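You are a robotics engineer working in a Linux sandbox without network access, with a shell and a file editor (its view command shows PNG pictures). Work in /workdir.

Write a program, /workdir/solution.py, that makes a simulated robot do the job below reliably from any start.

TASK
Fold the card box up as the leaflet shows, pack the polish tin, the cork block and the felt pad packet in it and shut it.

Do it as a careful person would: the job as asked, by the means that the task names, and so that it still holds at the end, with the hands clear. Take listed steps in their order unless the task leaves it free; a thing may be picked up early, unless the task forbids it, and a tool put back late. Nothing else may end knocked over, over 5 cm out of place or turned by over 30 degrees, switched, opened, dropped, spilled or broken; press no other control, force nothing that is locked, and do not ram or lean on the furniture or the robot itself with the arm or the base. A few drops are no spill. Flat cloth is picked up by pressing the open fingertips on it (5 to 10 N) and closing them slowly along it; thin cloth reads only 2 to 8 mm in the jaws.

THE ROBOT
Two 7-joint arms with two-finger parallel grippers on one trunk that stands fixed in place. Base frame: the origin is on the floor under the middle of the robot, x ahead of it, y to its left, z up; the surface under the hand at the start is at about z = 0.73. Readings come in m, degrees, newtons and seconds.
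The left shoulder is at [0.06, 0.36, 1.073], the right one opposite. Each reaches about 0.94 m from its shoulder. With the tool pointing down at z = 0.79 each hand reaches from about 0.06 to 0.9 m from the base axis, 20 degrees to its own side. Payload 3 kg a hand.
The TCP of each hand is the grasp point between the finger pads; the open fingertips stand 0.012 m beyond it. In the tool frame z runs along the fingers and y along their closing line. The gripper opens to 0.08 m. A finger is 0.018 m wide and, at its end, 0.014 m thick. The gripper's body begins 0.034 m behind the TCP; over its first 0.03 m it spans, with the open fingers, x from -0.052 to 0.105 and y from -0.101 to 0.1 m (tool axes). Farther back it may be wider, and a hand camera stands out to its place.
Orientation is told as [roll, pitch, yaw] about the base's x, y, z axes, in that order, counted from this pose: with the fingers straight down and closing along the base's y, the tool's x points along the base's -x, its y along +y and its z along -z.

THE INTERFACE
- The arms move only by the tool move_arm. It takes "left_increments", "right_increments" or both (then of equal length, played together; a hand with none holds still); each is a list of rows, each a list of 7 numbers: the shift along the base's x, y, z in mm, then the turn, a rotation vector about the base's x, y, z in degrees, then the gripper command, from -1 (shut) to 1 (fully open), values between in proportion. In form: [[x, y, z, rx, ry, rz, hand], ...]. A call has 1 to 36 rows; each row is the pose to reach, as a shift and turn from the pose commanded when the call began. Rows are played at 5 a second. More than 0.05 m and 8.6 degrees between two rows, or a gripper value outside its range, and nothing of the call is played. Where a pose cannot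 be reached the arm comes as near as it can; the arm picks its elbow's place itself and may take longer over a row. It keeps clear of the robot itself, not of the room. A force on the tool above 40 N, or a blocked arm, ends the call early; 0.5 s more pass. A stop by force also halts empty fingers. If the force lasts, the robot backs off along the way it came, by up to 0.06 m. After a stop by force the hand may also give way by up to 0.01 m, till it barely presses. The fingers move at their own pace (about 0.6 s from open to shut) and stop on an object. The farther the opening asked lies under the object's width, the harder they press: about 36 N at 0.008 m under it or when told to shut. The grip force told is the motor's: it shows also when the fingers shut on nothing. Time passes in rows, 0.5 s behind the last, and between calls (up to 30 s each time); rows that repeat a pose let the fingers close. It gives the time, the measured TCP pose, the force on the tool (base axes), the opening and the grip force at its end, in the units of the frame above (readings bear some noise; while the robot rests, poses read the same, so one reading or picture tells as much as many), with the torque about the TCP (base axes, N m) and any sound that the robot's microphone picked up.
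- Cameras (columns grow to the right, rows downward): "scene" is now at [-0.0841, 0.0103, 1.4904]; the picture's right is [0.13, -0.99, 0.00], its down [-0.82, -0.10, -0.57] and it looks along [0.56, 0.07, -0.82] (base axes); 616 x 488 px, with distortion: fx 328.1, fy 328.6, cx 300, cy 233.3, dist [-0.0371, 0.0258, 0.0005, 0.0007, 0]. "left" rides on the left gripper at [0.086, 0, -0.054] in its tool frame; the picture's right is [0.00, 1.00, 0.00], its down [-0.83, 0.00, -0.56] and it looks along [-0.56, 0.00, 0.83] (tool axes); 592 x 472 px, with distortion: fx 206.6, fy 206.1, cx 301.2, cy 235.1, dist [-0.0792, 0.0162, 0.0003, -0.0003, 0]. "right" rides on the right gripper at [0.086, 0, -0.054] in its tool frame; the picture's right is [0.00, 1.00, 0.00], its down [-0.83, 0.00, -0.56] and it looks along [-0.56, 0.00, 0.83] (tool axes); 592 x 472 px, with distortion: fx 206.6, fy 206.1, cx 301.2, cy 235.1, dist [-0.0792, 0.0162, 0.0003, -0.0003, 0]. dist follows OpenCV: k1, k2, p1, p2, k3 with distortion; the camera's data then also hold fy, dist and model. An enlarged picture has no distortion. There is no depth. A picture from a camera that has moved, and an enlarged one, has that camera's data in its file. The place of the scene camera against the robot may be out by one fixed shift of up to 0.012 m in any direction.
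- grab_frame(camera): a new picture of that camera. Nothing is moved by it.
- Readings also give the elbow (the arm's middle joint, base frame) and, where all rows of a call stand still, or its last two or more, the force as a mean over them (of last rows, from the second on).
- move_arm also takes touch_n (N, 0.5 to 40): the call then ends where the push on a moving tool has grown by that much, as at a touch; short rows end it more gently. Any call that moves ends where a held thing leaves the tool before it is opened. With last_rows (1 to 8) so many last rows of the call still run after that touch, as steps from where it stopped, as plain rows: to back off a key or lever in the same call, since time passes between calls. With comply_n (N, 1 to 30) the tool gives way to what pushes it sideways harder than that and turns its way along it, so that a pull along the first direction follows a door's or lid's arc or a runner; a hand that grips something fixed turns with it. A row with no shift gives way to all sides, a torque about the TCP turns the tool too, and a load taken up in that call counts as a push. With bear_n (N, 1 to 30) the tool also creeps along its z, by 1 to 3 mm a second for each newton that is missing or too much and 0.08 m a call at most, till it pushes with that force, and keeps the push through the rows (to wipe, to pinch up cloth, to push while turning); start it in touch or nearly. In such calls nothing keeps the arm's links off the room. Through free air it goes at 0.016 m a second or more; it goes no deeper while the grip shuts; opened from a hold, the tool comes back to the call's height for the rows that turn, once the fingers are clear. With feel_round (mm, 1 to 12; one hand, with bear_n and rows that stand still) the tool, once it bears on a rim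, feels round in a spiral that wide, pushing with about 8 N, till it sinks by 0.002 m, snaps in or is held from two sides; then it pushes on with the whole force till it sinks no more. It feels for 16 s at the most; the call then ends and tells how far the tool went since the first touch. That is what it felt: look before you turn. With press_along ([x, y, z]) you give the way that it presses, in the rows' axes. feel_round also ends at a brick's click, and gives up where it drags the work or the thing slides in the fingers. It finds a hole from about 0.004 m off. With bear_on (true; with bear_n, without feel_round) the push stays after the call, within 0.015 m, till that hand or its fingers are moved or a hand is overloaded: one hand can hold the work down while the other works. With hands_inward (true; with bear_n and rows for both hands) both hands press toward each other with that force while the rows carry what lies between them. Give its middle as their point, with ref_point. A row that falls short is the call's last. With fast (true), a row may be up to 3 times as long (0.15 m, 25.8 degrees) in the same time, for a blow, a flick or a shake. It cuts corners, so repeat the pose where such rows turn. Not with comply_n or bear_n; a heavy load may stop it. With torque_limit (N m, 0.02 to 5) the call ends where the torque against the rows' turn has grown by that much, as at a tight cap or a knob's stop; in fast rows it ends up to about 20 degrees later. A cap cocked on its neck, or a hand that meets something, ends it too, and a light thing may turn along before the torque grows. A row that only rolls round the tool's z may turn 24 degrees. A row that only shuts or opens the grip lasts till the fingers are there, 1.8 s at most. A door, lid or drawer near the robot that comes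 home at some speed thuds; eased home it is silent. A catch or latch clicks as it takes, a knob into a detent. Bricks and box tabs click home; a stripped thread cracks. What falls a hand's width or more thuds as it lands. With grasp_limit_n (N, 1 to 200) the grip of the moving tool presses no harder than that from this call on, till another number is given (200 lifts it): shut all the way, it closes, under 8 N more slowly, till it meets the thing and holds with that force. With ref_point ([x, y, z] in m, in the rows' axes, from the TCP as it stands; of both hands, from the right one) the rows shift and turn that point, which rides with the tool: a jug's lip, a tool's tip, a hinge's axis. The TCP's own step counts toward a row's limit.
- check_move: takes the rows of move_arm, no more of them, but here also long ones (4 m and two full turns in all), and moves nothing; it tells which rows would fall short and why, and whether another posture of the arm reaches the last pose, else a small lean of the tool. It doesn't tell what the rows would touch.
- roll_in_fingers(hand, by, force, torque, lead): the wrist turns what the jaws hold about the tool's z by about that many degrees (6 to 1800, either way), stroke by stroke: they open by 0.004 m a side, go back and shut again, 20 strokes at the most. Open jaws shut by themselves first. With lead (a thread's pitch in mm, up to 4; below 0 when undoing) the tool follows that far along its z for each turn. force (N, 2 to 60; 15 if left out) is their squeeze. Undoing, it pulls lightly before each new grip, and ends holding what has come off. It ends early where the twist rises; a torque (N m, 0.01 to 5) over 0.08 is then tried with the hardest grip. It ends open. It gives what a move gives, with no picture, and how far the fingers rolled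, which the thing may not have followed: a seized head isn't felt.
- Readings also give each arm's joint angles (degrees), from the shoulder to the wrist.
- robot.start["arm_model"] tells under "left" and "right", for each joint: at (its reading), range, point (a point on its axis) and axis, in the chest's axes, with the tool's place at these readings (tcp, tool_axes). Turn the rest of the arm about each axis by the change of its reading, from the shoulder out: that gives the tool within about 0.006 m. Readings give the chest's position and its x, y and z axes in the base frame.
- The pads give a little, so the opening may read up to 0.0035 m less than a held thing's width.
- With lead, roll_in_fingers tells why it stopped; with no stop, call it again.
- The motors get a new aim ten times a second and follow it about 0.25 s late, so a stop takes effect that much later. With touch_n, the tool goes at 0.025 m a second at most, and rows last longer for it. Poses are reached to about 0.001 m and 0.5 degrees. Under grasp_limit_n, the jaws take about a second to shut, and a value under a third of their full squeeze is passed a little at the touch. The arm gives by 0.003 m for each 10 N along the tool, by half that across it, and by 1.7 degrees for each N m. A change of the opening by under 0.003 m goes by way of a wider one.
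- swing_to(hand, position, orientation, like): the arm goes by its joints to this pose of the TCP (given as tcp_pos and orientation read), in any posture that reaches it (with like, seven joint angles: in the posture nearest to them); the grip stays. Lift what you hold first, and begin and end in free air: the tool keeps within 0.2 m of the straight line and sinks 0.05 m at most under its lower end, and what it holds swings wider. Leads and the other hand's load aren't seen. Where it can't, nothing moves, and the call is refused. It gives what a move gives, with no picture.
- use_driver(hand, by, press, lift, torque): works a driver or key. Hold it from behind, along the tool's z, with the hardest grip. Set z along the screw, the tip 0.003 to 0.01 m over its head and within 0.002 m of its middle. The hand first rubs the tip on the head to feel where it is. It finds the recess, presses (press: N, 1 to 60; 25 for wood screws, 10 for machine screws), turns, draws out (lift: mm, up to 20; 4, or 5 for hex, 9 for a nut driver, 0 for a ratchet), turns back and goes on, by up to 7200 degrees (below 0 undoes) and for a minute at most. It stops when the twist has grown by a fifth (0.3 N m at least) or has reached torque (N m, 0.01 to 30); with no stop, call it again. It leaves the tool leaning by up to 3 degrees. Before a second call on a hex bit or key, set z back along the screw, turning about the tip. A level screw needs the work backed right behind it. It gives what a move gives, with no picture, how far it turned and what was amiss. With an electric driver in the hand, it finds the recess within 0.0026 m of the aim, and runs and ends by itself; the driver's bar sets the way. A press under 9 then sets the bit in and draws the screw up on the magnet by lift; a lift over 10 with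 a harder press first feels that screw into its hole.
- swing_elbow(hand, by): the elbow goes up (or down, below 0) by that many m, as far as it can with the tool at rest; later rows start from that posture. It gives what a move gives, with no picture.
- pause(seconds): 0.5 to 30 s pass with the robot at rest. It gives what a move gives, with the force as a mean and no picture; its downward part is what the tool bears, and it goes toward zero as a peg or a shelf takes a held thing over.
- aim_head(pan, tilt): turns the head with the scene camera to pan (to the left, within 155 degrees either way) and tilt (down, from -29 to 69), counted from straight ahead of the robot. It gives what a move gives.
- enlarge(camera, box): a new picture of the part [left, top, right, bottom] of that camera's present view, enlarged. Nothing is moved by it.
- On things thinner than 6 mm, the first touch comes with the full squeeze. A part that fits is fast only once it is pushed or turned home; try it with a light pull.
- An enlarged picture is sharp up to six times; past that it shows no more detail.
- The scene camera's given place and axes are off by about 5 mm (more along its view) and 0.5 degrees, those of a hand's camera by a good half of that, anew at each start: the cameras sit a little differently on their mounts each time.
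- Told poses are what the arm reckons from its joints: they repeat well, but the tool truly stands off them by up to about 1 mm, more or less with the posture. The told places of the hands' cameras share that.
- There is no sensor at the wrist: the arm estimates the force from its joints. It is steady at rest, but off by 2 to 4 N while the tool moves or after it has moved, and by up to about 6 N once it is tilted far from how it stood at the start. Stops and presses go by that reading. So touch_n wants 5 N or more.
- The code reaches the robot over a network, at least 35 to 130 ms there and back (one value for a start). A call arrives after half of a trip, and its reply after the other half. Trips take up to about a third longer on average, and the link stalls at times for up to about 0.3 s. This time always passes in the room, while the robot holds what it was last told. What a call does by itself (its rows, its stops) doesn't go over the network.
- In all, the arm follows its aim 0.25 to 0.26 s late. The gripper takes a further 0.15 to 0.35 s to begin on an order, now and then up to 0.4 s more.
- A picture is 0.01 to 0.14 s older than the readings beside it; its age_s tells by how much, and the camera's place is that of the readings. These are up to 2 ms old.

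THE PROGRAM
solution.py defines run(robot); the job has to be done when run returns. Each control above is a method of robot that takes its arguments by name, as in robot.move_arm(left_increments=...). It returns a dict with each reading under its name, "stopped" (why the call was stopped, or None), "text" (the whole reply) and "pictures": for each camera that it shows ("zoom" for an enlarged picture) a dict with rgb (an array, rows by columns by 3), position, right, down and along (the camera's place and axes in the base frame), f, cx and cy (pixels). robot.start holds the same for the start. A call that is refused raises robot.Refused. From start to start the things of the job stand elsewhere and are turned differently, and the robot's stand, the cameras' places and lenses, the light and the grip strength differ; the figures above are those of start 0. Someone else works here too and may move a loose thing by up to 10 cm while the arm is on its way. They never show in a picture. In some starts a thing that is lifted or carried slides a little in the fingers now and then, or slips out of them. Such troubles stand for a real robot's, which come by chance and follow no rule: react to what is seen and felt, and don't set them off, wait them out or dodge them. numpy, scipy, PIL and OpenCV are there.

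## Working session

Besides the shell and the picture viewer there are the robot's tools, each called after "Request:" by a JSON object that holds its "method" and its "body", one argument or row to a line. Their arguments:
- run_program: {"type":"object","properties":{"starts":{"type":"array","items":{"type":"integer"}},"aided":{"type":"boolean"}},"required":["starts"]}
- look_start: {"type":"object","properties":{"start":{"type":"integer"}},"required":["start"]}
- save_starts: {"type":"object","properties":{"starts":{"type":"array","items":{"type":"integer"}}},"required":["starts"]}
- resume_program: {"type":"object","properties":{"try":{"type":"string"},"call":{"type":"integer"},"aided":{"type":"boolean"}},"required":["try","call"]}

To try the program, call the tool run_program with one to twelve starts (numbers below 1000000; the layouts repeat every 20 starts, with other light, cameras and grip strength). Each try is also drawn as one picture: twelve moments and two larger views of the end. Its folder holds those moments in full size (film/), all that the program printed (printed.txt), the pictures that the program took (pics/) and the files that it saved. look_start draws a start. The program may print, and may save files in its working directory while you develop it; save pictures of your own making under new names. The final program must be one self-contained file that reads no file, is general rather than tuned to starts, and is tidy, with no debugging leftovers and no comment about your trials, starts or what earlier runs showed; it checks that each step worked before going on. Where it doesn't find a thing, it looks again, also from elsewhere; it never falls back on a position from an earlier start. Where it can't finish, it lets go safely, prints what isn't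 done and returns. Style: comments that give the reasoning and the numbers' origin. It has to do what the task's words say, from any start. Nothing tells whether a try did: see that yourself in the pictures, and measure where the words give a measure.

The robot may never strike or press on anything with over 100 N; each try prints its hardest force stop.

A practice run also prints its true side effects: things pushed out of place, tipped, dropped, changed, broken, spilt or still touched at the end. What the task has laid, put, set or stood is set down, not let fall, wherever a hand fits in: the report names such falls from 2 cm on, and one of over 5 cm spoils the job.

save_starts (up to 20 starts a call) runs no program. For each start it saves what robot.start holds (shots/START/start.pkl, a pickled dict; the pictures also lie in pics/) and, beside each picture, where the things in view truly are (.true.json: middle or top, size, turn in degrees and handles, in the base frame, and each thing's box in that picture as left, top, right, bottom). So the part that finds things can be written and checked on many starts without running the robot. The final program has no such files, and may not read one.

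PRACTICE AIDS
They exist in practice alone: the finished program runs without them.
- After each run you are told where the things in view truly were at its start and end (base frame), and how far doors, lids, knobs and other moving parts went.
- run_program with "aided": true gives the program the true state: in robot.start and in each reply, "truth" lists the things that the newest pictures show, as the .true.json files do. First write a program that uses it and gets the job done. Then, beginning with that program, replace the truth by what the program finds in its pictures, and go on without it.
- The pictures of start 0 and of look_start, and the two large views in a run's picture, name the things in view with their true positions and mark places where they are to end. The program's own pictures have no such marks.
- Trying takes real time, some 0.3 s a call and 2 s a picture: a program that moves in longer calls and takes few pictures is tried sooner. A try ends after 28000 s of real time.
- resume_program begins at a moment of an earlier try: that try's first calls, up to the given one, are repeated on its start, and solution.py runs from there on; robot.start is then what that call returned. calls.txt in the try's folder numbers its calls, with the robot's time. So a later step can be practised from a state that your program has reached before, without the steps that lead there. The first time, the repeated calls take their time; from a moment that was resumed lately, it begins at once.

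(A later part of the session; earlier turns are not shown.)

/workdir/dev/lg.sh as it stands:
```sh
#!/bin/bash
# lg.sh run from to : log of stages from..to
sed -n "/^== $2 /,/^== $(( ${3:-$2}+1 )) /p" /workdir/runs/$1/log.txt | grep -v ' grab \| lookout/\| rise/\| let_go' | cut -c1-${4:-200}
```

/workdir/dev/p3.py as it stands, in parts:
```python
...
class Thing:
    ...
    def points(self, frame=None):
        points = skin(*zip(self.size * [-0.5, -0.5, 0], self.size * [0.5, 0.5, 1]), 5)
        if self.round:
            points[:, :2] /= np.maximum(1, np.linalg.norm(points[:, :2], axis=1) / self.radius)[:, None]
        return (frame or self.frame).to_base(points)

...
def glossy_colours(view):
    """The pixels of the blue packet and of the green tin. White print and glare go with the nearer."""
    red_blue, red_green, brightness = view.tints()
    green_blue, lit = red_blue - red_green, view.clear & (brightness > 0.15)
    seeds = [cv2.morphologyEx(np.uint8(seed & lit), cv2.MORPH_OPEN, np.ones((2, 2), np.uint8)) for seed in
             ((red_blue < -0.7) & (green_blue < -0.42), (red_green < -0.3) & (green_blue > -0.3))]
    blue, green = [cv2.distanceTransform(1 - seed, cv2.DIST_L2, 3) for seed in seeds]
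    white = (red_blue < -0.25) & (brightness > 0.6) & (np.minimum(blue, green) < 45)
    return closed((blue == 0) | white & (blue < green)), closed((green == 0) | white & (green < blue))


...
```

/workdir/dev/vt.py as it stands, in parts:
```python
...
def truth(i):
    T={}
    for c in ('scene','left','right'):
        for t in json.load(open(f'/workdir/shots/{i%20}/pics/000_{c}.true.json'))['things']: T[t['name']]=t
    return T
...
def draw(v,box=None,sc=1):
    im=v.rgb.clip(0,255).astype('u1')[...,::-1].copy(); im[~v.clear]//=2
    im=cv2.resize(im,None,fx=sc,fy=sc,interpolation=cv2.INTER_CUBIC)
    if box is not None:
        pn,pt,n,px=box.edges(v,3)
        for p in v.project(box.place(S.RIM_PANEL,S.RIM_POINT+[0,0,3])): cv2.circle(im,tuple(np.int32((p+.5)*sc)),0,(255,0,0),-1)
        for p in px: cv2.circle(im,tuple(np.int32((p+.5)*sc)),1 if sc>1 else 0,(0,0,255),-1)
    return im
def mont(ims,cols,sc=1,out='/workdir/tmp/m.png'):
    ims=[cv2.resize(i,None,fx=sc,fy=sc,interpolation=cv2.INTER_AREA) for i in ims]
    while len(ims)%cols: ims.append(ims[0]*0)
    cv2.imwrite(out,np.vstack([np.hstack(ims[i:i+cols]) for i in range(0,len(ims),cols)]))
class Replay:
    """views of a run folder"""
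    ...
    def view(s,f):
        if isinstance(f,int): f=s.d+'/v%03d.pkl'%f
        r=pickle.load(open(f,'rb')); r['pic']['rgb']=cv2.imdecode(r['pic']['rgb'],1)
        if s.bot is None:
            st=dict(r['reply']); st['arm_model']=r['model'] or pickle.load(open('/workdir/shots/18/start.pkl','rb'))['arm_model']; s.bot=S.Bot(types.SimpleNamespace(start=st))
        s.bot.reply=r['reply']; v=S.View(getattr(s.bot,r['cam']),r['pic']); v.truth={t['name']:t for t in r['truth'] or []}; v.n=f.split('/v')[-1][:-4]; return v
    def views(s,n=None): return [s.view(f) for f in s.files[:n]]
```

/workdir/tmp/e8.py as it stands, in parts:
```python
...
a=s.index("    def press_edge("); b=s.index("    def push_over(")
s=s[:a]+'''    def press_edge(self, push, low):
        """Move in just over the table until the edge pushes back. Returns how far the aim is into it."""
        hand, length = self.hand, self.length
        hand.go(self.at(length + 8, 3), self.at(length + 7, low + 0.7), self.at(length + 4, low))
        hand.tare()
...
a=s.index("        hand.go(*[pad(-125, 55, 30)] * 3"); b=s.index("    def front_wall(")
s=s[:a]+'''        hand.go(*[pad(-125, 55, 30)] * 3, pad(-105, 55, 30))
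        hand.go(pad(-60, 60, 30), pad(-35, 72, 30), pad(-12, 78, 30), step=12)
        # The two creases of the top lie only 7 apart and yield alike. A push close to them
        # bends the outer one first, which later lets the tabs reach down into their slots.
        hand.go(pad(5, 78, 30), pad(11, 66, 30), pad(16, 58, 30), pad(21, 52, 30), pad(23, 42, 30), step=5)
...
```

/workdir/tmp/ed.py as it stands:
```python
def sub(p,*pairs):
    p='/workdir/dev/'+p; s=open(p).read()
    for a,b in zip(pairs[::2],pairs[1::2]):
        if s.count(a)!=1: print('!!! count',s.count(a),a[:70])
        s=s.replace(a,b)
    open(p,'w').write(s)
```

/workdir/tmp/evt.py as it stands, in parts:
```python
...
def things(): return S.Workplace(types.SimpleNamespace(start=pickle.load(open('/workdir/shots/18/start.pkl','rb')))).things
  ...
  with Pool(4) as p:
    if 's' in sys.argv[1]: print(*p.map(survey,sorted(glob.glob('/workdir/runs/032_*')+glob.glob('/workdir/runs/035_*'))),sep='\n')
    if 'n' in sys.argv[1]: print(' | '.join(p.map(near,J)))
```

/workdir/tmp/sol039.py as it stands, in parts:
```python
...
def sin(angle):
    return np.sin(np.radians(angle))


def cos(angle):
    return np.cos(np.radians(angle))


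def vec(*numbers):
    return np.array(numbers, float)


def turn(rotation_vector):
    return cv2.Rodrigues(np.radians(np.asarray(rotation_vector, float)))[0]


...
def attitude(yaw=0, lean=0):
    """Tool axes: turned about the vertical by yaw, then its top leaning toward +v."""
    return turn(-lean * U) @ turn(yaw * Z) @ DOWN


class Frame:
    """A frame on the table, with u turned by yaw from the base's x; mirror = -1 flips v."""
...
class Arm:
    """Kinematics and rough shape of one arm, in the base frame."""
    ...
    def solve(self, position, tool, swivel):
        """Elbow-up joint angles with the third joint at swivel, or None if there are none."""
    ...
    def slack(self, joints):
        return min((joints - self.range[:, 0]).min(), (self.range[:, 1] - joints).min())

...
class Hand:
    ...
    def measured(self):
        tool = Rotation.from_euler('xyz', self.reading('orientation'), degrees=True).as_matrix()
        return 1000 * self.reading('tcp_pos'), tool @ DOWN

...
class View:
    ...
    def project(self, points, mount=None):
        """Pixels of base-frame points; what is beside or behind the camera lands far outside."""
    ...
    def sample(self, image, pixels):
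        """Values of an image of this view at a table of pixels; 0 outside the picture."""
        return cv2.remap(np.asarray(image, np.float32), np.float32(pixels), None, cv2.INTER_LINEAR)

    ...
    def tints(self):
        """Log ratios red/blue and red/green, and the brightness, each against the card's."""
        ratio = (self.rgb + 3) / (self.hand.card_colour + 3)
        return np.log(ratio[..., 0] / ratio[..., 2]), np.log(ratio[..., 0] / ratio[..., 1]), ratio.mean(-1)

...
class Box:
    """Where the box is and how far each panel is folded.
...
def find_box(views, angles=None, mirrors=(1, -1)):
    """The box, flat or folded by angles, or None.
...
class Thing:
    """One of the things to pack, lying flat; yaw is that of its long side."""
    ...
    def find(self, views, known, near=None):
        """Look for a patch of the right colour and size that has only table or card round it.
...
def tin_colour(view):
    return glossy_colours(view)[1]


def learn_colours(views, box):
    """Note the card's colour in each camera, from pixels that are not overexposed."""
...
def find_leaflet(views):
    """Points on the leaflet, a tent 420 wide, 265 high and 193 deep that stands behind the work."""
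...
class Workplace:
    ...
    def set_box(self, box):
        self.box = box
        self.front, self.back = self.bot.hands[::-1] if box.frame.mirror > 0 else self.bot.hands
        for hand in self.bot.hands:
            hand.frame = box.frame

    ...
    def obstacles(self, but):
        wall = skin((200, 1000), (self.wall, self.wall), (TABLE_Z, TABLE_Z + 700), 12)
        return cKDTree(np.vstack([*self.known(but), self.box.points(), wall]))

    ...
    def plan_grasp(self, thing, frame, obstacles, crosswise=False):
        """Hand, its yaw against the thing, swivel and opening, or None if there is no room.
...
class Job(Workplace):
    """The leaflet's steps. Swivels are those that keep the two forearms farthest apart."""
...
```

```bash
cd /workdir; for r in runs/03[5679]_start*; do echo -n "$r: "; grep "raise_back [LR]" $r/log.txt | grep -v "hold\|let_go" | sed -n 4,6p | grep -o "lid=[-0-9]*\|bw=[-0-9]*\|,t[0-9]*" | tr '\n' ' '; grep "LOOK" $r/log.txt | grep "back wall" | head -1 | cut -c30-; echo -n "    shut: ";  grep " shut [LR]" $r/log.txt | sed -n 3,4p | grep -o " lid=[-0-9]*\|bw=[-0-9]*" | tr '\n' ' '; echo; done; cat runs/0*/printed.txt | grep -o "stopped in row.*" | sed 's/[0-9]\+/N/g;s/left hand\|right hand/H/' | sort | uniq -c; ls runs/039_start3/film runs/039_start3/pics | head -30
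```

```text
runs/035_start0: lid=31 lid=11 95 o0.99 back wall 23, lid 13
    shut: 
runs/035_start1: lid=20 lid=6 6 o0.97 back wall 29, lid 7
    shut: 
runs/035_start14: ,t0 lid=23 bw=85 lid=8 bw=29 2 o0.99 back wall 26, lid 12
    shut:  lid=29 bw=90  lid=63 
runs/035_start2:     shut: 
runs/036_start0:     shut: 
runs/036_start1:     shut: 
runs/036_start14:     shut: 
runs/036_start2:     shut: 
runs/037_start0: ,t1 lid=34 ,t0 lid=13 85 o0.98 back wall 23, lid 15
    shut:  lid=30  lid=63 
runs/037_start1: ,t0 lid=25 lid=9 6 o0.97 back wall 27, lid 10
    shut:  lid=29  lid=62 
runs/037_start14:     shut: 
runs/037_start2:     shut: 
runs/039_start10: ,t0 lid=22 lid=7 4 o0.99 back wall 27, lid 9
    shut:  lid=29  lid=63 
runs/039_start3: ,t3 lid=93 ,t0 lid=38 bw=4  o0.91 back wall 11, lid 25
    shut: 
runs/039_start4:     shut: 
runs/039_start5: lid=34 ,t0 lid=13 7 o0.99 back wall 22, lid 15
    shut: 
runs/039_start6: lid=31 ,t0 lid=11 ,t1  o0.96 back wall 24, lid 12
    shut:  lid=29  lid=63 
runs/039_start7: ,t2 lid=38 ,t0 lid=15 4 o0.97 back wall 22, lid 17
    shut:  lid=33  lid=62 
runs/039_start8: lid=26 ,t0 lid=10 83 o0.99 back wall 25, lid 13
    shut:  lid=30  lid=63 
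runs/039_start9: lid=22 lid=7 88 o1.00 back wall 27, lid 9
    shut:  lid=29  lid=63 
      7 stopped in row N (H): the arm was blocked (arm near the other arm); the commanded pose is now the measured one
      8 stopped in row N (H): the arm was blocked (forearm on something outside); the commanded pose is now the measured one
      5 stopped in row N (H): the arm was blocked (forearm on the other arm); the commanded pose is now the measured one
      2 stopped in row N (H): the arm was blocked (hand on something outside); the commanded pose is now the measured one
      4 stopped in row N (H): the arm was blocked; the commanded pose is now the measured one
      7 stopped in row N (H): the force on the tool changed by as much as was asked; the commanded pose now lies on the row's line, as far along as the tool got N.N
      1 stopped in row N (H): the force on the tool passed its limit at N N (the readings are from after the stop) (forearm on the other arm); the commanded pose is now the measured one
      1 stopped in row N (H): the force on the tool passed its limit at N N (the readings are from after the stop) (hand on the other arm); the commanded pose is now the measured one
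      1 stopped in row N (H): the force on the tool passed its limit at N N (the readings are from after the stop); the commande
      1 stopped in row N (H): the force on the tool passed its limit at N N (the readings are from after the stop); the commande LN,N,N RN,N,N N,-N,N Rs=N Rbe=N Lbe=N bw=N lid=N 
      2 stopped in row N (H): the force on the tool passed its limit at N N (the readings are from after the stop); the commanded
      1 stopped in row N (H): the force on the tool passed its limit at N N (the readings are from after the stop); the commanded L-N,N,N RN,-N,N N,N,N fw=N wt=N iw=N fl=N 
      1 stopped in row N (H): the force on the tool passed its limit at N N (the readings are from after the stop); the commanded LN,N,N RN,-N,N N,-N,N y-N Lfe=N fw=N lid=N Rw=N 
     21 stopped in row N (H): the force on the tool passed its limit at N N (the readings are from after the stop); the commanded pose is now the measured one
      7 stopped in row N (H): the held thing left the tool; the commanded pose is now the measured one
runs/039_start3/film:
00_0s.png
01_21s.png
02_53s.png
03_75s.png
04_98s.png
05_126s.png
06_171s.png
07_216s.png
08_273s.png
09_336s.png
10_436s.png
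11_516s.png

runs/039_start3/pics:
000_left.json
000_left.png
000_right.json
000_right.png
000_scene.json
000_scene.png
003_left.json
003_left.png
004_right.json
004_right.png
008_left.json
008_left.png
009_right.json
009_right.png
014_right.json
```

```bash
cd /workdir; cat > tmp/tr.py <<'E'
# tr.py key... : last true values of keys before stage N in each run
import sys,re,glob
st=sys.argv[1]; keys=sys.argv[2].split(',')
for r in sorted(sum([glob.glob('runs/'+a+'*') for a in sys.argv[3:]],[])):
    try: s=open(r+'/log.txt').read()
    except: continue
    if '== %s '%st not in s: continue
    s=s.split('== %s '%st)[0]
    print(r[5:],*['%s=%s'%(k,(re.findall(' %s=(\S+)'%k,s) or ['?'])[-1]) for k in keys], (re.findall('LOOK.* o\S+ (.*)',s) or [''])[-1])
E
python3 tmp/tr.py 7 Lbe,Rbe,Ls,Rs 035 037 039; dev/lg.sh 039_start3 6 6 170 | grep -v hold; python3 - <<'E'
import pickle,glob
for r in ['039_start3','039_start7','039_start9','039_start6']:
    st=pickle.load(open(f'runs/{r}/state7.pkl','rb'))['n']
    for f in sorted(glob.glob(f'runs/{r}/v*.pkl')):
        n=int(f[-7:-4])
        if st-2<=n<=st: print(r,n,[(t['name'][9:],t['now']) for t in pickle.load(open(f,'rb'))['truth'] if 'back ear' in t['name'] or 'side' in t['name'] and 'now' in t])
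E
```

```text
035_start0 Lbe=84 Rbe=86 Ls=90 Rs=90 far back ear 85, near back ear 84
035_start1 Lbe=84 Rbe=86 Ls=89 Rs=89 far back ear 84, near back ear 83
035_start14 Lbe=86 Rbe=85 Ls=89 Rs=89 far back ear 84, near back ear 84
037_start0 Lbe=85 Rbe=86 Ls=90 Rs=90 far back ear 85, near back ear 84
037_start1 Lbe=85 Rbe=85 Ls=89 Rs=90 far back ear 84, near back ear 84
039_start10 Lbe=85 Rbe=85 Ls=90 Rs=89 far back ear 84, near back ear 84
039_start3 Lbe=85 Rbe=86 Ls=89 Rs=90 far back ear 84, near back ear 83
039_start5 Lbe=88 Rbe=85 Ls=90 Rs=90 far back ear 85, near back ear 84
039_start6 Lbe=84 Rbe=86 Ls=90 Rs=90 far back ear 85, near back ear 84
039_start7 Lbe=86 Rbe=84 Ls=90 Rs=90 far back ear 85, near back ear 84
039_start8 Lbe=85 Rbe=86 Ls=90 Rs=90 far back ear 84, near back ear 85
039_start9 Lbe=86 Rbe=84 Ls=89 Rs=89 far back ear 84, near back ear 84
== 6 the back ears t=374 
223 swin ears R(526,-61,150.4) F 2,-1,-1|2,2,1  
228  ear R(577,40,39.3) F -1,-1,18|2,-1,0  wt=86 Lbe=147 iw=94
229 paus ear/ears L(527,190,64.7) R(577,40,39.4) F -1,-1,18|2,-1,0  
230  ear R(594,-18,75.1) F -1,-1,18|3,1,-1  iw=93 Lbe=85
231  ear R(475,41,40.1) F 0,-1,18|2,0,-3  box=527,108,y180,t0 Rbe=148
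232 paus ear/ears L(527,190,64.7) R(475,41,40.1) F 0,-1,18|2,0,-3  
233  ear R(458,-18,74.8) F 0,-1,18|2,1,0  Rbe=86
234   R(525,-62,150.5) F 0,-1,18|2,2,-1  
   LOOK 526.8,108.3,y-0.3 n246 o0.97 far back ear 84, near back ear 83
== 7 the back wall t=416 
039_start3 239 [('left side', 89.1), ('right side', 89.9)]
039_start3 240 [('left side', 89.1), ('right side', 89.9)]
039_start7 236 [('left side', 89.5), ('right side', 89.5)]
039_start7 237 [('left side', 89.5), ('right side', 89.5)]
039_start9 255 [('left side', 89.2), ('right side', 89.0)]
039_start9 256 [('left side', 89.2), ('right side', 89.0)]
039_start6 218 [('right side', 90.3), ('left side', 90.1)]
039_start6 219 [('right side', 90.3), ('left side', 90.1)]/workdir/tmp/tr.py:9: SyntaxWarning: invalid escape sequence '\S'
  print(r[5:],*['%s=%s'%(k,(re.findall(' %s=(\S+)'%k,s) or ['?'])[-1]) for k in keys], (re.findall('LOOK.* o\S+ (.*)',s) or [''])[-1])
/workdir/tmp/tr.py:9: SyntaxWarning: invalid escape sequence '\S'
  print(r[5:],*['%s=%s'%(k,(re.findall(' %s=(\S+)'%k,s) or ['?'])[-1]) for k in keys], (re.findall('LOOK.* o\S+ (.*)',s) or [''])[-1])
```

```bash
cd /workdir; dev/lg.sh 039_start4 1 1 130 | sed -n 1,22p; tail -2 runs/039_start4/joints.txt; cat > tmp/t9.py <<'E'
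import sys; sys.path.insert(0,'/workdir/dev')
from vt import *
st=pickle.load(open('shots/4/start.pkl','rb')); a=S.Arm('right',st); print(a.range.tolist())
for z in (19,100,140,180,220):
  for sw in (0,20,-20):
    q=a.solve(S.vec(305,-280,730+z),S.DOWN,sw); print(z,sw,q, q is not None and a.slack(q))
E
python3 tmp/t9.py
```

```text
== 1 making room t=6 
9 swin rest/take L(380,330,320.0) F 0,0,2|0,0,0  
10 swin take/park R(417,-369,180.1) F 1,-1,2|-1,3,0  
11  take/park R(417,-370,99.2) F -1,0,2|0,1,-2  
13  take/park R(420,-376,41.8) F 0,0,1|-1,1,-1  
14  take/park R(420,-374,19.7) F -1,0,1|-2,1,-1  
15  grip/take R(420,-374,19.8) F 0,0,2|-2,1,1  cork=420,-373,739,y-133,t0
16  put/park R(450,-430,34.9) F 1,0,2|0,0,0  cork=448,-430,754,y-90,t0
17  put/park R(450,-430,34.9) F 1,0,2|-1,0,0  
18  put/park R(450,-430,19.9) F 0,0,1|-3,1,0  STOP row 5 (right hand): F changed by as much as was asked cork=449,-429,740,y-90,t0
19  grip/put R(450,-430,19.9) F 0,0,2|-3,1,0  cork=449,-429,739,y-90,t0
23 swin rest/take R(380,-330,320.3) F 0,0,0|0,0,0  
24 swin take/park L(429,378,180.0) F 0,1,4|0,1,-1  
25  take/park L(430,380,100.2) F 0,0,2|-2,1,-1  
27  take/park L(427,379,42.1) F 0,0,1|-3,0,0  
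28  take/park L(427,380,19.3) F 0,0,2|-3,0,-1  
29  grip/take L(427,380,19.1) F 0,-1,2|-3,0,0  felt=428,379,740,y177,t0
30  put/park L(510,381,34.1) F 0,0,2|-1,1,-2  felt=510,380,755,y180,t0
31  put/park L(510,380,34.4) F 0,-1,1|-1,0,-2  
32  put/park L(510,380,18.9) F 0,0,4|-1,1,-2  STOP row 5 (left hand): F changed by as much as was asked felt=510,380,740,y180,t0
33  grip/put L(510,380,18.9) F 0,0,4|-2,1,-2  
37 swin rest/take L(380,330,319.8) F 1,-1,1|-1,1,0  
91 [6.2, -40.9, -0.9, 159.1, -0.6, 61.7, 5.7] [11.5, -5.4, -0.4, 122.0, 0.0, 63.6, 11.2]
92 [6.3, -40.8, -0.8, 159.0, -0.6, 61.8, 5.7] [5.8, -40.6, -0.4, 159.0, -0.2, 61.7, 5.7]
[[-164.0, 164.0], [-99.0, 99.0], [-164.0, 164.0], [6.0, 174.0], [-164.0, 164.0], [-33.0, 179.0], [-209.0, 119.0]]
19 0 None False
19 20 [  5.4  19.   20.  173.8  28.7 -13.3  -3.7] 0.1551451028235249
19 -20 [ 30.7  19.  -20.  173.8 -28.7 -13.3  39.8] 0.1569945945042548
100 0 None False
100 20 None False
100 -20 None False
140 0 None False
140 20 None False
140 -20 None False
180 0 None False
180 20 None False
180 -20 None False
220 0 None False
220 20 None False
220 -20 None False
```

```bash
cd /workdir; cat > tmp/t9.py <<'E'
import sys; sys.path.insert(0,'/workdir/dev')
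from vt import *
import types
def job_from(run,k):
    st=pickle.load(open(f'runs/{run}/state{k}.pkl','rb')); start=pickle.load(open('shots/4/start.pkl','rb'))
    job=S.Job(types.SimpleNamespace(start=start)); job.leaflet,job.wall,job.bare=np.float64(st['leaflet']),st['wall'],st['bare']; job.set_box(S.Box(S.Frame(*st['box'][0]),st['box'][1]))
    for t,f in zip(job.things,st['things']): t.frame=S.Frame(*f)
    return job
if __name__=='__main__':
    job=job_from('039_start4',1); t=job.things[2]; print(t.frame.origin); p=job.plan_grasp(t,t.frame,job.obstacles(t),True); print(p[0].name,p[1:])
    for z in (19,100,180): print(p[0].arm.solve(t.frame.origin+z*S.Z,S.attitude(p[1]),p[2]))
    for i in range(20):
        T=truth(i); print(i,*['%s(%d,%d)'%(k[:4],1000*T[k]['centre'][0],1000*T[k]['centre'][1]) for k in('polish tin','cork block','felt pad packet') if k in T],end=' | ')
    a=job.bot.right.arm
    print()
    for x in (300,330,360,390,420): print(x,[ (lambda q: None if q is None else int(a.slack(q)))(a.solve(S.vec(x,-330,730+z),S.turn(t*S.V)@S.DOWN,0)) for t in (0,20) for z in (19,100,180,220)])
E
sed -i 's/^import sys; sys.path.insert(0,.\/workdir\/dev.)$/import sys; sys.path.insert(0,"\/workdir\/dev")/' tmp/t9.py; sed -i 's/^import types/import types, __main__/' tmp/t9.py; python3 tmp/t9.py
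```

```text
[ 375.2 -289.2  730. ]
right (0, 0, 80)
[ 12.6  18.9   0.  165.2   0.   -4.2  12.6]
[ 12.6  -2.7   0.  169.6  -0.   13.1  12.6]
[ 12.6 -21.8   0.  169.3  -0.   32.4  12.6]
0 poli(607,-302) cork(368,-333) felt(453,500) | 1 poli(764,-220) cork(659,-213) felt(587,492) | 2 poli(788,-149) cork(675,-195) felt(622,607) | 3 poli(759,-364) cork(691,-82) felt(696,508) | 4 poli(305,-280) cork(416,-376) felt(428,382) | 5 poli(473,-332) cork(675,-256) felt(550,378) | 6 poli(398,-281) cork(441,-440) felt(419,342) | 7 poli(553,-336) cork(620,-426) felt(653,343) | 8 poli(458,-388) cork(392,-180) felt(630,411) | 9 poli(522,-345) cork(689,-266) felt(489,360) | 10 poli(643,-447) cork(519,-258) felt(642,358) | 11 poli(474,-445) cork(409,-342) felt(510,328) | 12 poli(578,-310) cork(362,-335) felt(538,483) | 13 poli(500,-187) cork(620,-238) felt(574,555) | 14 poli(547,-355) cork(601,-500) felt(622,309) | 15 poli(492,-199) cork(659,-299) felt(797,466) | 16 poli(512,-365) cork(742,-363) felt(676,331) | 17 poli(411,-440) cork(584,-385) felt(566,355) | 18 poli(541,-353) cork(659,-320) felt(550,424) | 19 poli(547,-174) cork(423,-269) felt(666,395) | 
300 [None, None, None, None, 6, 3, 4, 6]
330 [0, None, None, None, 11, 8, 9, 11]
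360 [5, 0, 0, 2, 16, 13, 14, 16]
390 [10, 5, 6, 7, 21, 19, 20, 21]
420 [14, 11, 11, 12, 27, 24, 25, 27]
```

```bash
cd /workdir; sed -n 28,60p dev/vt.py; cat > tmp/t10.py <<'E'
import sys; sys.path.insert(0,'/workdir/dev')
from vt import *
R=Replay('039_start4'); vs=R.views()[:4]
box=S.find_box(vs); S.learn_colours(vs,box); lf=S.find_leaflet(vs)
t=S.Thing('polish tin',(54,54,20),S.tin_colour,(0,0)); ims=[]
for v in vs:
    t.frame=None; ok=t.find([v],[lf]); print(v.hand.name,v.told_place,ok,ok and t.frame.origin)
    im=draw(v); m=S.tin_colour(v); im[m]=(0,255,0)
    for p,c in (((305,-280,745),(0,0,255)),((375,-289,745),(255,0,0))): cv2.circle(im,tuple(np.int32(v.project(np.array(p,float)))),20,c,1)
    ims.append(im)
mont(ims,2,0.8)
E
python3 tmp/t10.py
```

```text
class Replay:
    """views of a run folder"""
    def __init__(s,d):
        s.d=d if '/' in d else glob.glob('/workdir/runs/'+d)[0]; s.files=sorted(glob.glob(s.d+'/v*.pkl'),key=lambda f:int(f.split('/v')[-1][:-4])); s.bot=None
    def view(s,f):
        if isinstance(f,int): f=s.d+'/v%03d.pkl'%f
        r=pickle.load(open(f,'rb')); r['pic']['rgb']=cv2.imdecode(r['pic']['rgb'],1)
        if s.bot is None:
            st=dict(r['reply']); st['arm_model']=r['model'] or pickle.load(open('/workdir/shots/18/start.pkl','rb'))['arm_model']; s.bot=S.Bot(types.SimpleNamespace(start=st))
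        s.bot.reply=r['reply']; v=S.View(getattr(s.bot,r['cam']),r['pic']); v.truth={t['name']:t for t in r['truth'] or []}; v.n=f.split('/v')[-1][:-4]; return v
    def views(s,n=None): return [s.view(f) for f in s.files[:n]]
left [ 314.5  230.9 1164.8] True [ 308.  -280.8  730. ]
right [ 314.1 -229.5 1163.5] True [ 375.2 -289.2  730. ]
left [ 484.3  261.  1144.4] False False
right [ 484.2 -260.4 1143.5] False False
```

View /workdir/tmp/m.png

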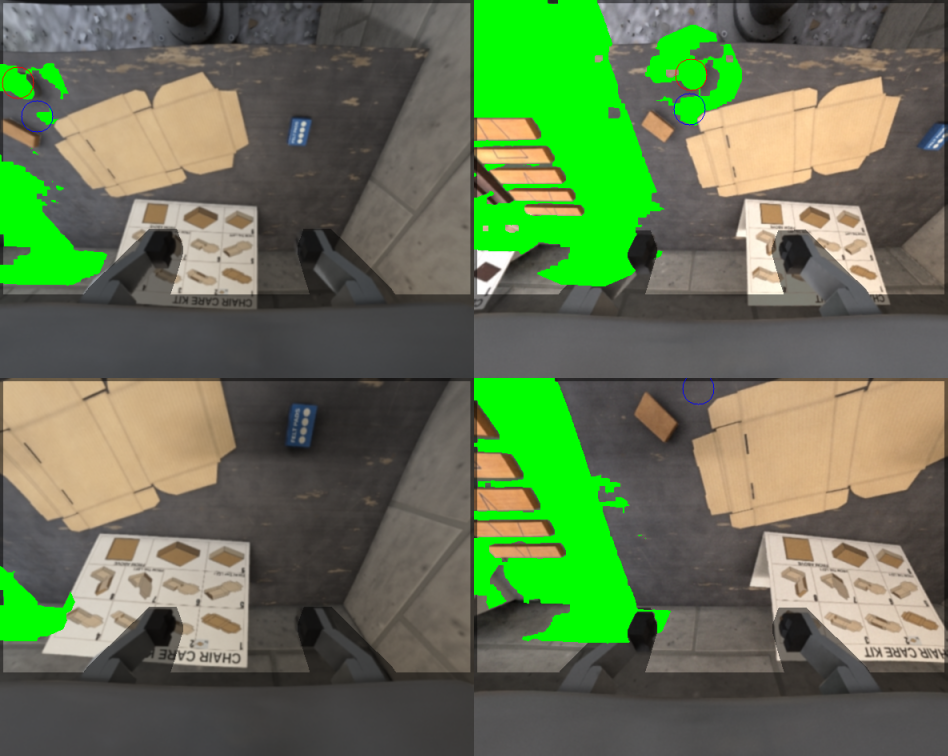

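```bash
cd /workdir; cat > tmp/t11.py <<'E'
import sys; sys.path.insert(0,'/workdir/dev')
from vt import *
ims=[]
for run in sorted(glob.glob('runs/032_*'))+sorted(glob.glob('runs/039_*')):
    R=Replay('/workdir/'+run); vs=R.views(4); i=int(run.split('start')[1]); T=truth(i)
    box=S.find_box(vs); S.learn_colours(vs,box)
    for name,vv in (('polish tin',vs[1::2]),('felt pad packet',vs[0::2])):
        c=1000*np.array(T[name]['centre'])+[0,0,10]
        v=min(vv,key=lambda v:np.linalg.norm(v.project(c)-[300,170])); p=np.int32(v.project(c))
        im=cv2.getRectSubPix(v.rgb.clip(0,255).astype('u1')[...,::-1].copy(),(70,70),tuple(map(float,p))); im=cv2.resize(im,None,fx=1.7,fy=1.7,interpolation=cv2.INTER_CUBIC)
        b=v.tints()[2]; ring=v.sample(b,v.project(c-[0,0,20]+np.array([[[60*S.cos(a),60*S.sin(a),0] for a in range(0,360,10)]])))
        cv2.putText(im,'%d %.2f'%(i,np.median(ring)),(2,12),0,.45,(0,255,255),1); ims.append(im)
mont(ims,10)
E
python3 tmp/t11.py
```

```text
(no output)
```

View /workdir/tmp/m.png

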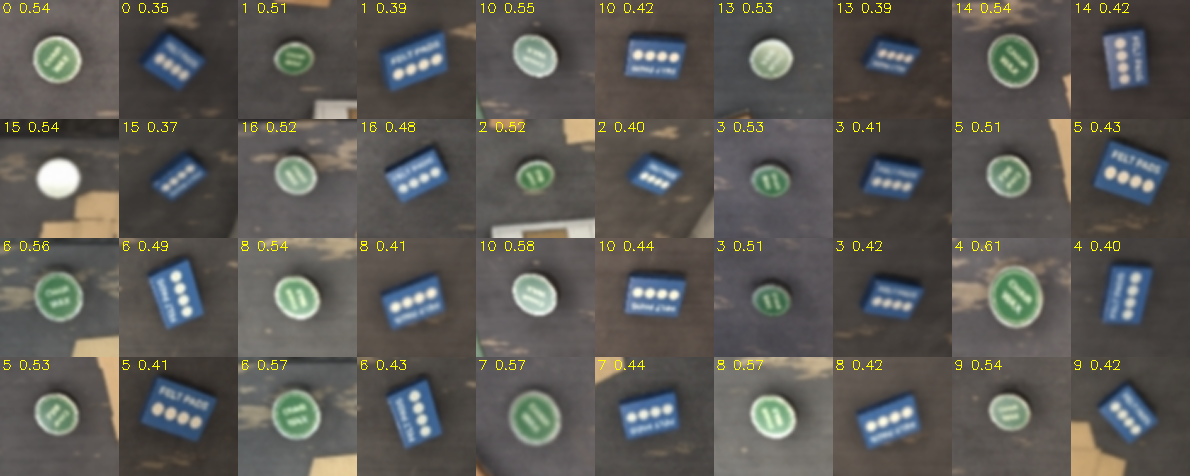

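```bash
cd /workdir; cat > tmp/evt.py <<'E'
# every picture that shows a thing: error of Thing.find. variants given as python snippets
import sys; sys.path.insert(0,'/workdir/dev')
from vt import *
from multiprocessing import Pool
def one(run):
    R=Replay('/workdir/'+run); vs=R.views(4); i=int(run.split('start')[1]); T=truth(i); out=[]
    box=S.find_box(vs); S.learn_colours(vs,box); lf=S.find_leaflet(vs)
    things=[S.Thing('cork block',(70,44,19),S.cork_colour,(0,0)),S.Thing('felt pad packet',(66,46,20),S.packet_colour,(0,0)),S.Thing('polish tin',(54,54,20),S.tin_colour,(0,0))]
    for t in things:
        ok=t.find(vs,[lf]); out.append((run[5:],'survey',t.name,np.linalg.norm(t.frame.origin[:2]-1000*np.array(T[t.name]['centre'][:2])) if ok else -1))
    try: log=open(run+'/log.txt').read().split('\n')
    except: return out
    for l in log:
        w=l.split()
        if len(w)>2 and w[1]=='grab' and w[2].split('/')[0] in('take','put'):
            v=R.view(int(w[0])); tcp=v.hand.measured()[0]; c=[t for t in things if t.name in v.truth]
            if not c: continue
            t=min(c,key=lambda t:np.linalg.norm(1000*np.array(v.truth[t.name]['centre'][:2])-tcp[:2])); p=1000*np.array(v.truth[t.name]['centre'])
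            known=[lf]+[o.points(S.Frame(*1000*np.array(v.truth[o.name]['centre'][:2]),v.truth[o.name]['yaw'])) for o in c if o is not t]
            ok=t.find([v],known,tcp); out.append((run[5:],w[0]+w[2],t.name,np.linalg.norm(t.frame.origin[:2]-p[:2]) if ok else -1))
    return out
runs=[r for a in sys.argv[1:] for r in sorted(glob.glob('runs/'+a+'*')) if glob.glob(r+'/v*.pkl')]
res=sum(Pool(4).map(one,runs),[])
for n in('cork block','felt pad packet','polish tin'):
    e=np.array([r[3] for r in res if r[2]==n and r[1]!='survey']); print(n,len(e),'close mean %.1f'%e[e>=0].mean())
for r in res:
    if r[3]<0 or r[3]>(10 if r[1]=='survey' else 4.5): print(*r[:3],'%.1f'%r[3])
E
nproc; python3 tmp/evt.py 032 035 037 039; python3 - <<'E'
import sys; sys.path.insert(0,'/workdir/tmp')
from ed import sub
sub('p3.py',"""    white = (red_blue < -0.25) & (brightness > 0.6) & (np.minimum(blue, green) < 45)
""","""    # The table's brightness varies with its sheen from 0.35 to 0.62.
    around = cv2.medianBlur(np.uint8(100 * brightness.clip(0.5, 0.62)), 121) / 100
    white = (red_blue < -0.25) & (brightness > 1.2 * around) & (np.minimum(blue, green) < 45)
""")
E
echo NEW; python3 tmp/evt.py 032 035 037 039
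```

```text
2
cork block 44 close mean 3.5
felt pad packet 53 close mean 4.2
polish tin 34 close mean 3.6
035_start0 322put/pack felt pad packet 12.6
035_start0 347put/pack polish tin 5.2
035_start1 21put/park cork block 5.5
035_start1 334take/pack cork block 5.0
035_start1 374take/pack felt pad packet 4.9
035_start1 511take/pack felt pad packet 4.9
035_start1 573take/pack felt pad packet 4.8
035_start14 393put/pack felt pad packet 7.5
037_start0 303put/pack felt pad packet 11.2
037_start0 308take/pack polish tin 5.1
037_start1 353put/pack felt pad packet 8.7
037_start1 358take/pack polish tin 5.4
037_start1 367put/pack polish tin 6.6
039_start3 survey felt pad packet 10.1
039_start3 12take/park cork block 7.9
039_start3 21put/park cork block 5.8
039_start4 survey polish tin 70.9
039_start5 343take/pack felt pad packet 6.8
039_start6 314take/pack felt pad packet 6.0
039_start6 327put/pack felt pad packet 10.0
039_start6 341put/pack polish tin -1.0
039_start7 327take/pack felt pad packet 4.6
039_start7 336put/pack felt pad packet 5.0
039_start7 374take/pack polish tin 4.8
039_start8 298take/pack felt pad packet 5.7
039_start9 354put/pack felt pad packet 7.6
NEW
cork block 44 close mean 3.5
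felt pad packet 53 close mean 4.2
polish tin 34 close mean 3.6
035_start0 322put/pack felt pad packet 12.6
035_start0 347put/pack polish tin 5.2
035_start1 21put/park cork block 5.5
035_start1 334take/pack cork block 5.0
035_start1 374take/pack felt pad packet 4.9
035_start1 573take/pack felt pad packet 4.8
035_start14 393put/pack felt pad packet 7.5
037_start0 303put/pack felt pad packet 11.9
037_start0 308take/pack polish tin 5.1
037_start1 353put/pack felt pad packet 8.7
037_start1 358take/pack polish tin 5.4
037_start1 367put/pack polish tin 6.6
039_start3 survey felt pad packet 10.1
039_start3 12take/park cork block 7.9
039_start3 21put/park cork block 5.8
039_start5 343take/pack felt pad packet 6.8
039_start6 314take/pack felt pad packet 6.0
039_start6 327put/pack felt pad packet 9.6
039_start6 341put/pack polish tin -1.0
039_start7 327take/pack felt pad packet 4.6
039_start7 336put/pack felt pad packet 5.0
039_start7 374take/pack polish tin 4.8
039_start8 298take/pack felt pad packet 5.7
039_start9 354put/pack felt pad packet 7.5
```

```bash
cd /workdir; cat > tmp/t12.py <<'E'
import sys; sys.path.insert(0,'/workdir/dev')
from vt import *
ims=[]
for run,n,col in (('037_start0',303,S.packet_colour),('039_start6',341,S.tin_colour),('039_start6',314,S.packet_colour)):
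    R=Replay(run); vs=R.views(4); S.learn_colours(vs,S.find_box(vs)); v=R.view(n); im=draw(v); 
    cv2.drawContours(im,cv2.findContours(np.uint8(col(v)),cv2.RETR_LIST,cv2.CHAIN_APPROX_NONE)[0],-1,(0,0,255),1); ims.append(im[60:330,120:480])
mont(ims,3,1)
E
python3 tmp/t12.py
```

```text
(no output)
```

View /workdir/tmp/m.png

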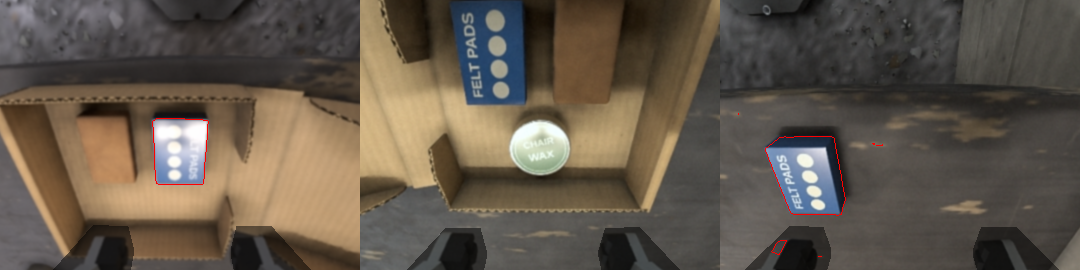

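```bash
cd /workdir; grep -n "felt=\|^==" runs/039_start5/log.txt | sed 's/ F .*felt/ felt/' | cut -c1-110 | tail -22; grep -A12 "left the tool" runs/039_start7/log.txt | grep -v "lookout\|rise/" | cut -c1-190 | tail -12;  grep -B2 -A7 "left the tool" runs/039_start8/log.txt | cut -c1-220 | tail -10
```

```text
1:== 0 finding everything t=0 
2:1 swin overviews/survey L(399,230,380.5) felt=550,378,740,y74,t0
10:== 1 making room t=8 
106:== 2 the far side t=130 [(array([ 2.1,  0.1,  9.3, -0.1,  0. , -0. ]), -0.0), (array([ 3.8,  1.3, -0.9, -0
135:== 3 the near side t=181 
164:== 4 the front ears t=232 
185:== 5 the front wall t=279 
241:== 6 the back ears t=381 
261:== 7 the back wall t=424 
281:== 8 the wings and the flap t=458 
333:== 9 packing the cork block t=564 
348:== 10 packing the felt pad packet t=589 
354:335  take/pack L(550,379,42.9) felt=593,295,740,y85,t0
355:336  take/pack L(550,379,19.2) felt=594,294,740,y85,t0
214  grip/roll_front R(462,-197,18.9) F 0,-1,-2|-1,0,0  fw=89 iw=96
--
358  put/pack R(547,-157,85.2) F 0,0,0|-2,2,-1  STOP row 10 (right hand): the held thing left the tool box=490,-108,y0,t0 poli=604,-213,740,y34,t0 cork=456,-134,742,y0,t0
362 swin rest/part R(380,-330,319.9) F 0,-1,-1|-2,0,-1  
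363 swin overviews/<genexpr> L(400,229,379.5) F 0,-1,0|-1,0,-1  
364 swin overviews/<genexpr> R(400,-230,380.0) F -1,-2,-1|-1,-1,0  
365 grab overviews/<genexpr> 
366 grab overviews/<genexpr> 
367 swin overviews/<genexpr> L(570,260,359.1) F 0,0,-1|-1,-1,-2  
368 swin overviews/<genexpr> R(571,-260,359.5) F 0,-2,-1|-2,0,-1  
369 grab overviews/<genexpr> 
370 grab overviews/<genexpr> 
300  take/pack L(632,409,19.7) F 0,1,1|-1,0,0  
301  grip/take L(632,409,19.7) F -1,1,1|0,0,0  felt=631,411,740,y-65,t0
302  put/pack L(452,-65,34.9) F 0,0,2|0,0,1  STOP row 34 (left hand): the held thing left the tool box=480,-95,y-2,t0 cork=446,-123,742,y-2,t0 felt=486,-52,743,y-6,t0 bw=21 lid=7
303  rise/lift L(452,-65,47.1) F -1,0,0|-1,0,1  
304  rise/lift L(451,-65,170.7) F -1,-1,0|-2,0,0  
305  rise/rest L(452,-65,219.9) F 0,0,2|-2,-1,0  
306 swin rest/part L(380,331,320.4) F 0,0,0|-2,0,-1  
307 swin overviews/<genexpr> L(400,230,379.8) F -2,1,0|-1,0,0  
308 swin overviews/<genexpr> R(400,-230,380.3) F 0,1,1|-2,-1,0  
309 grab overviews/<genexpr> 
```

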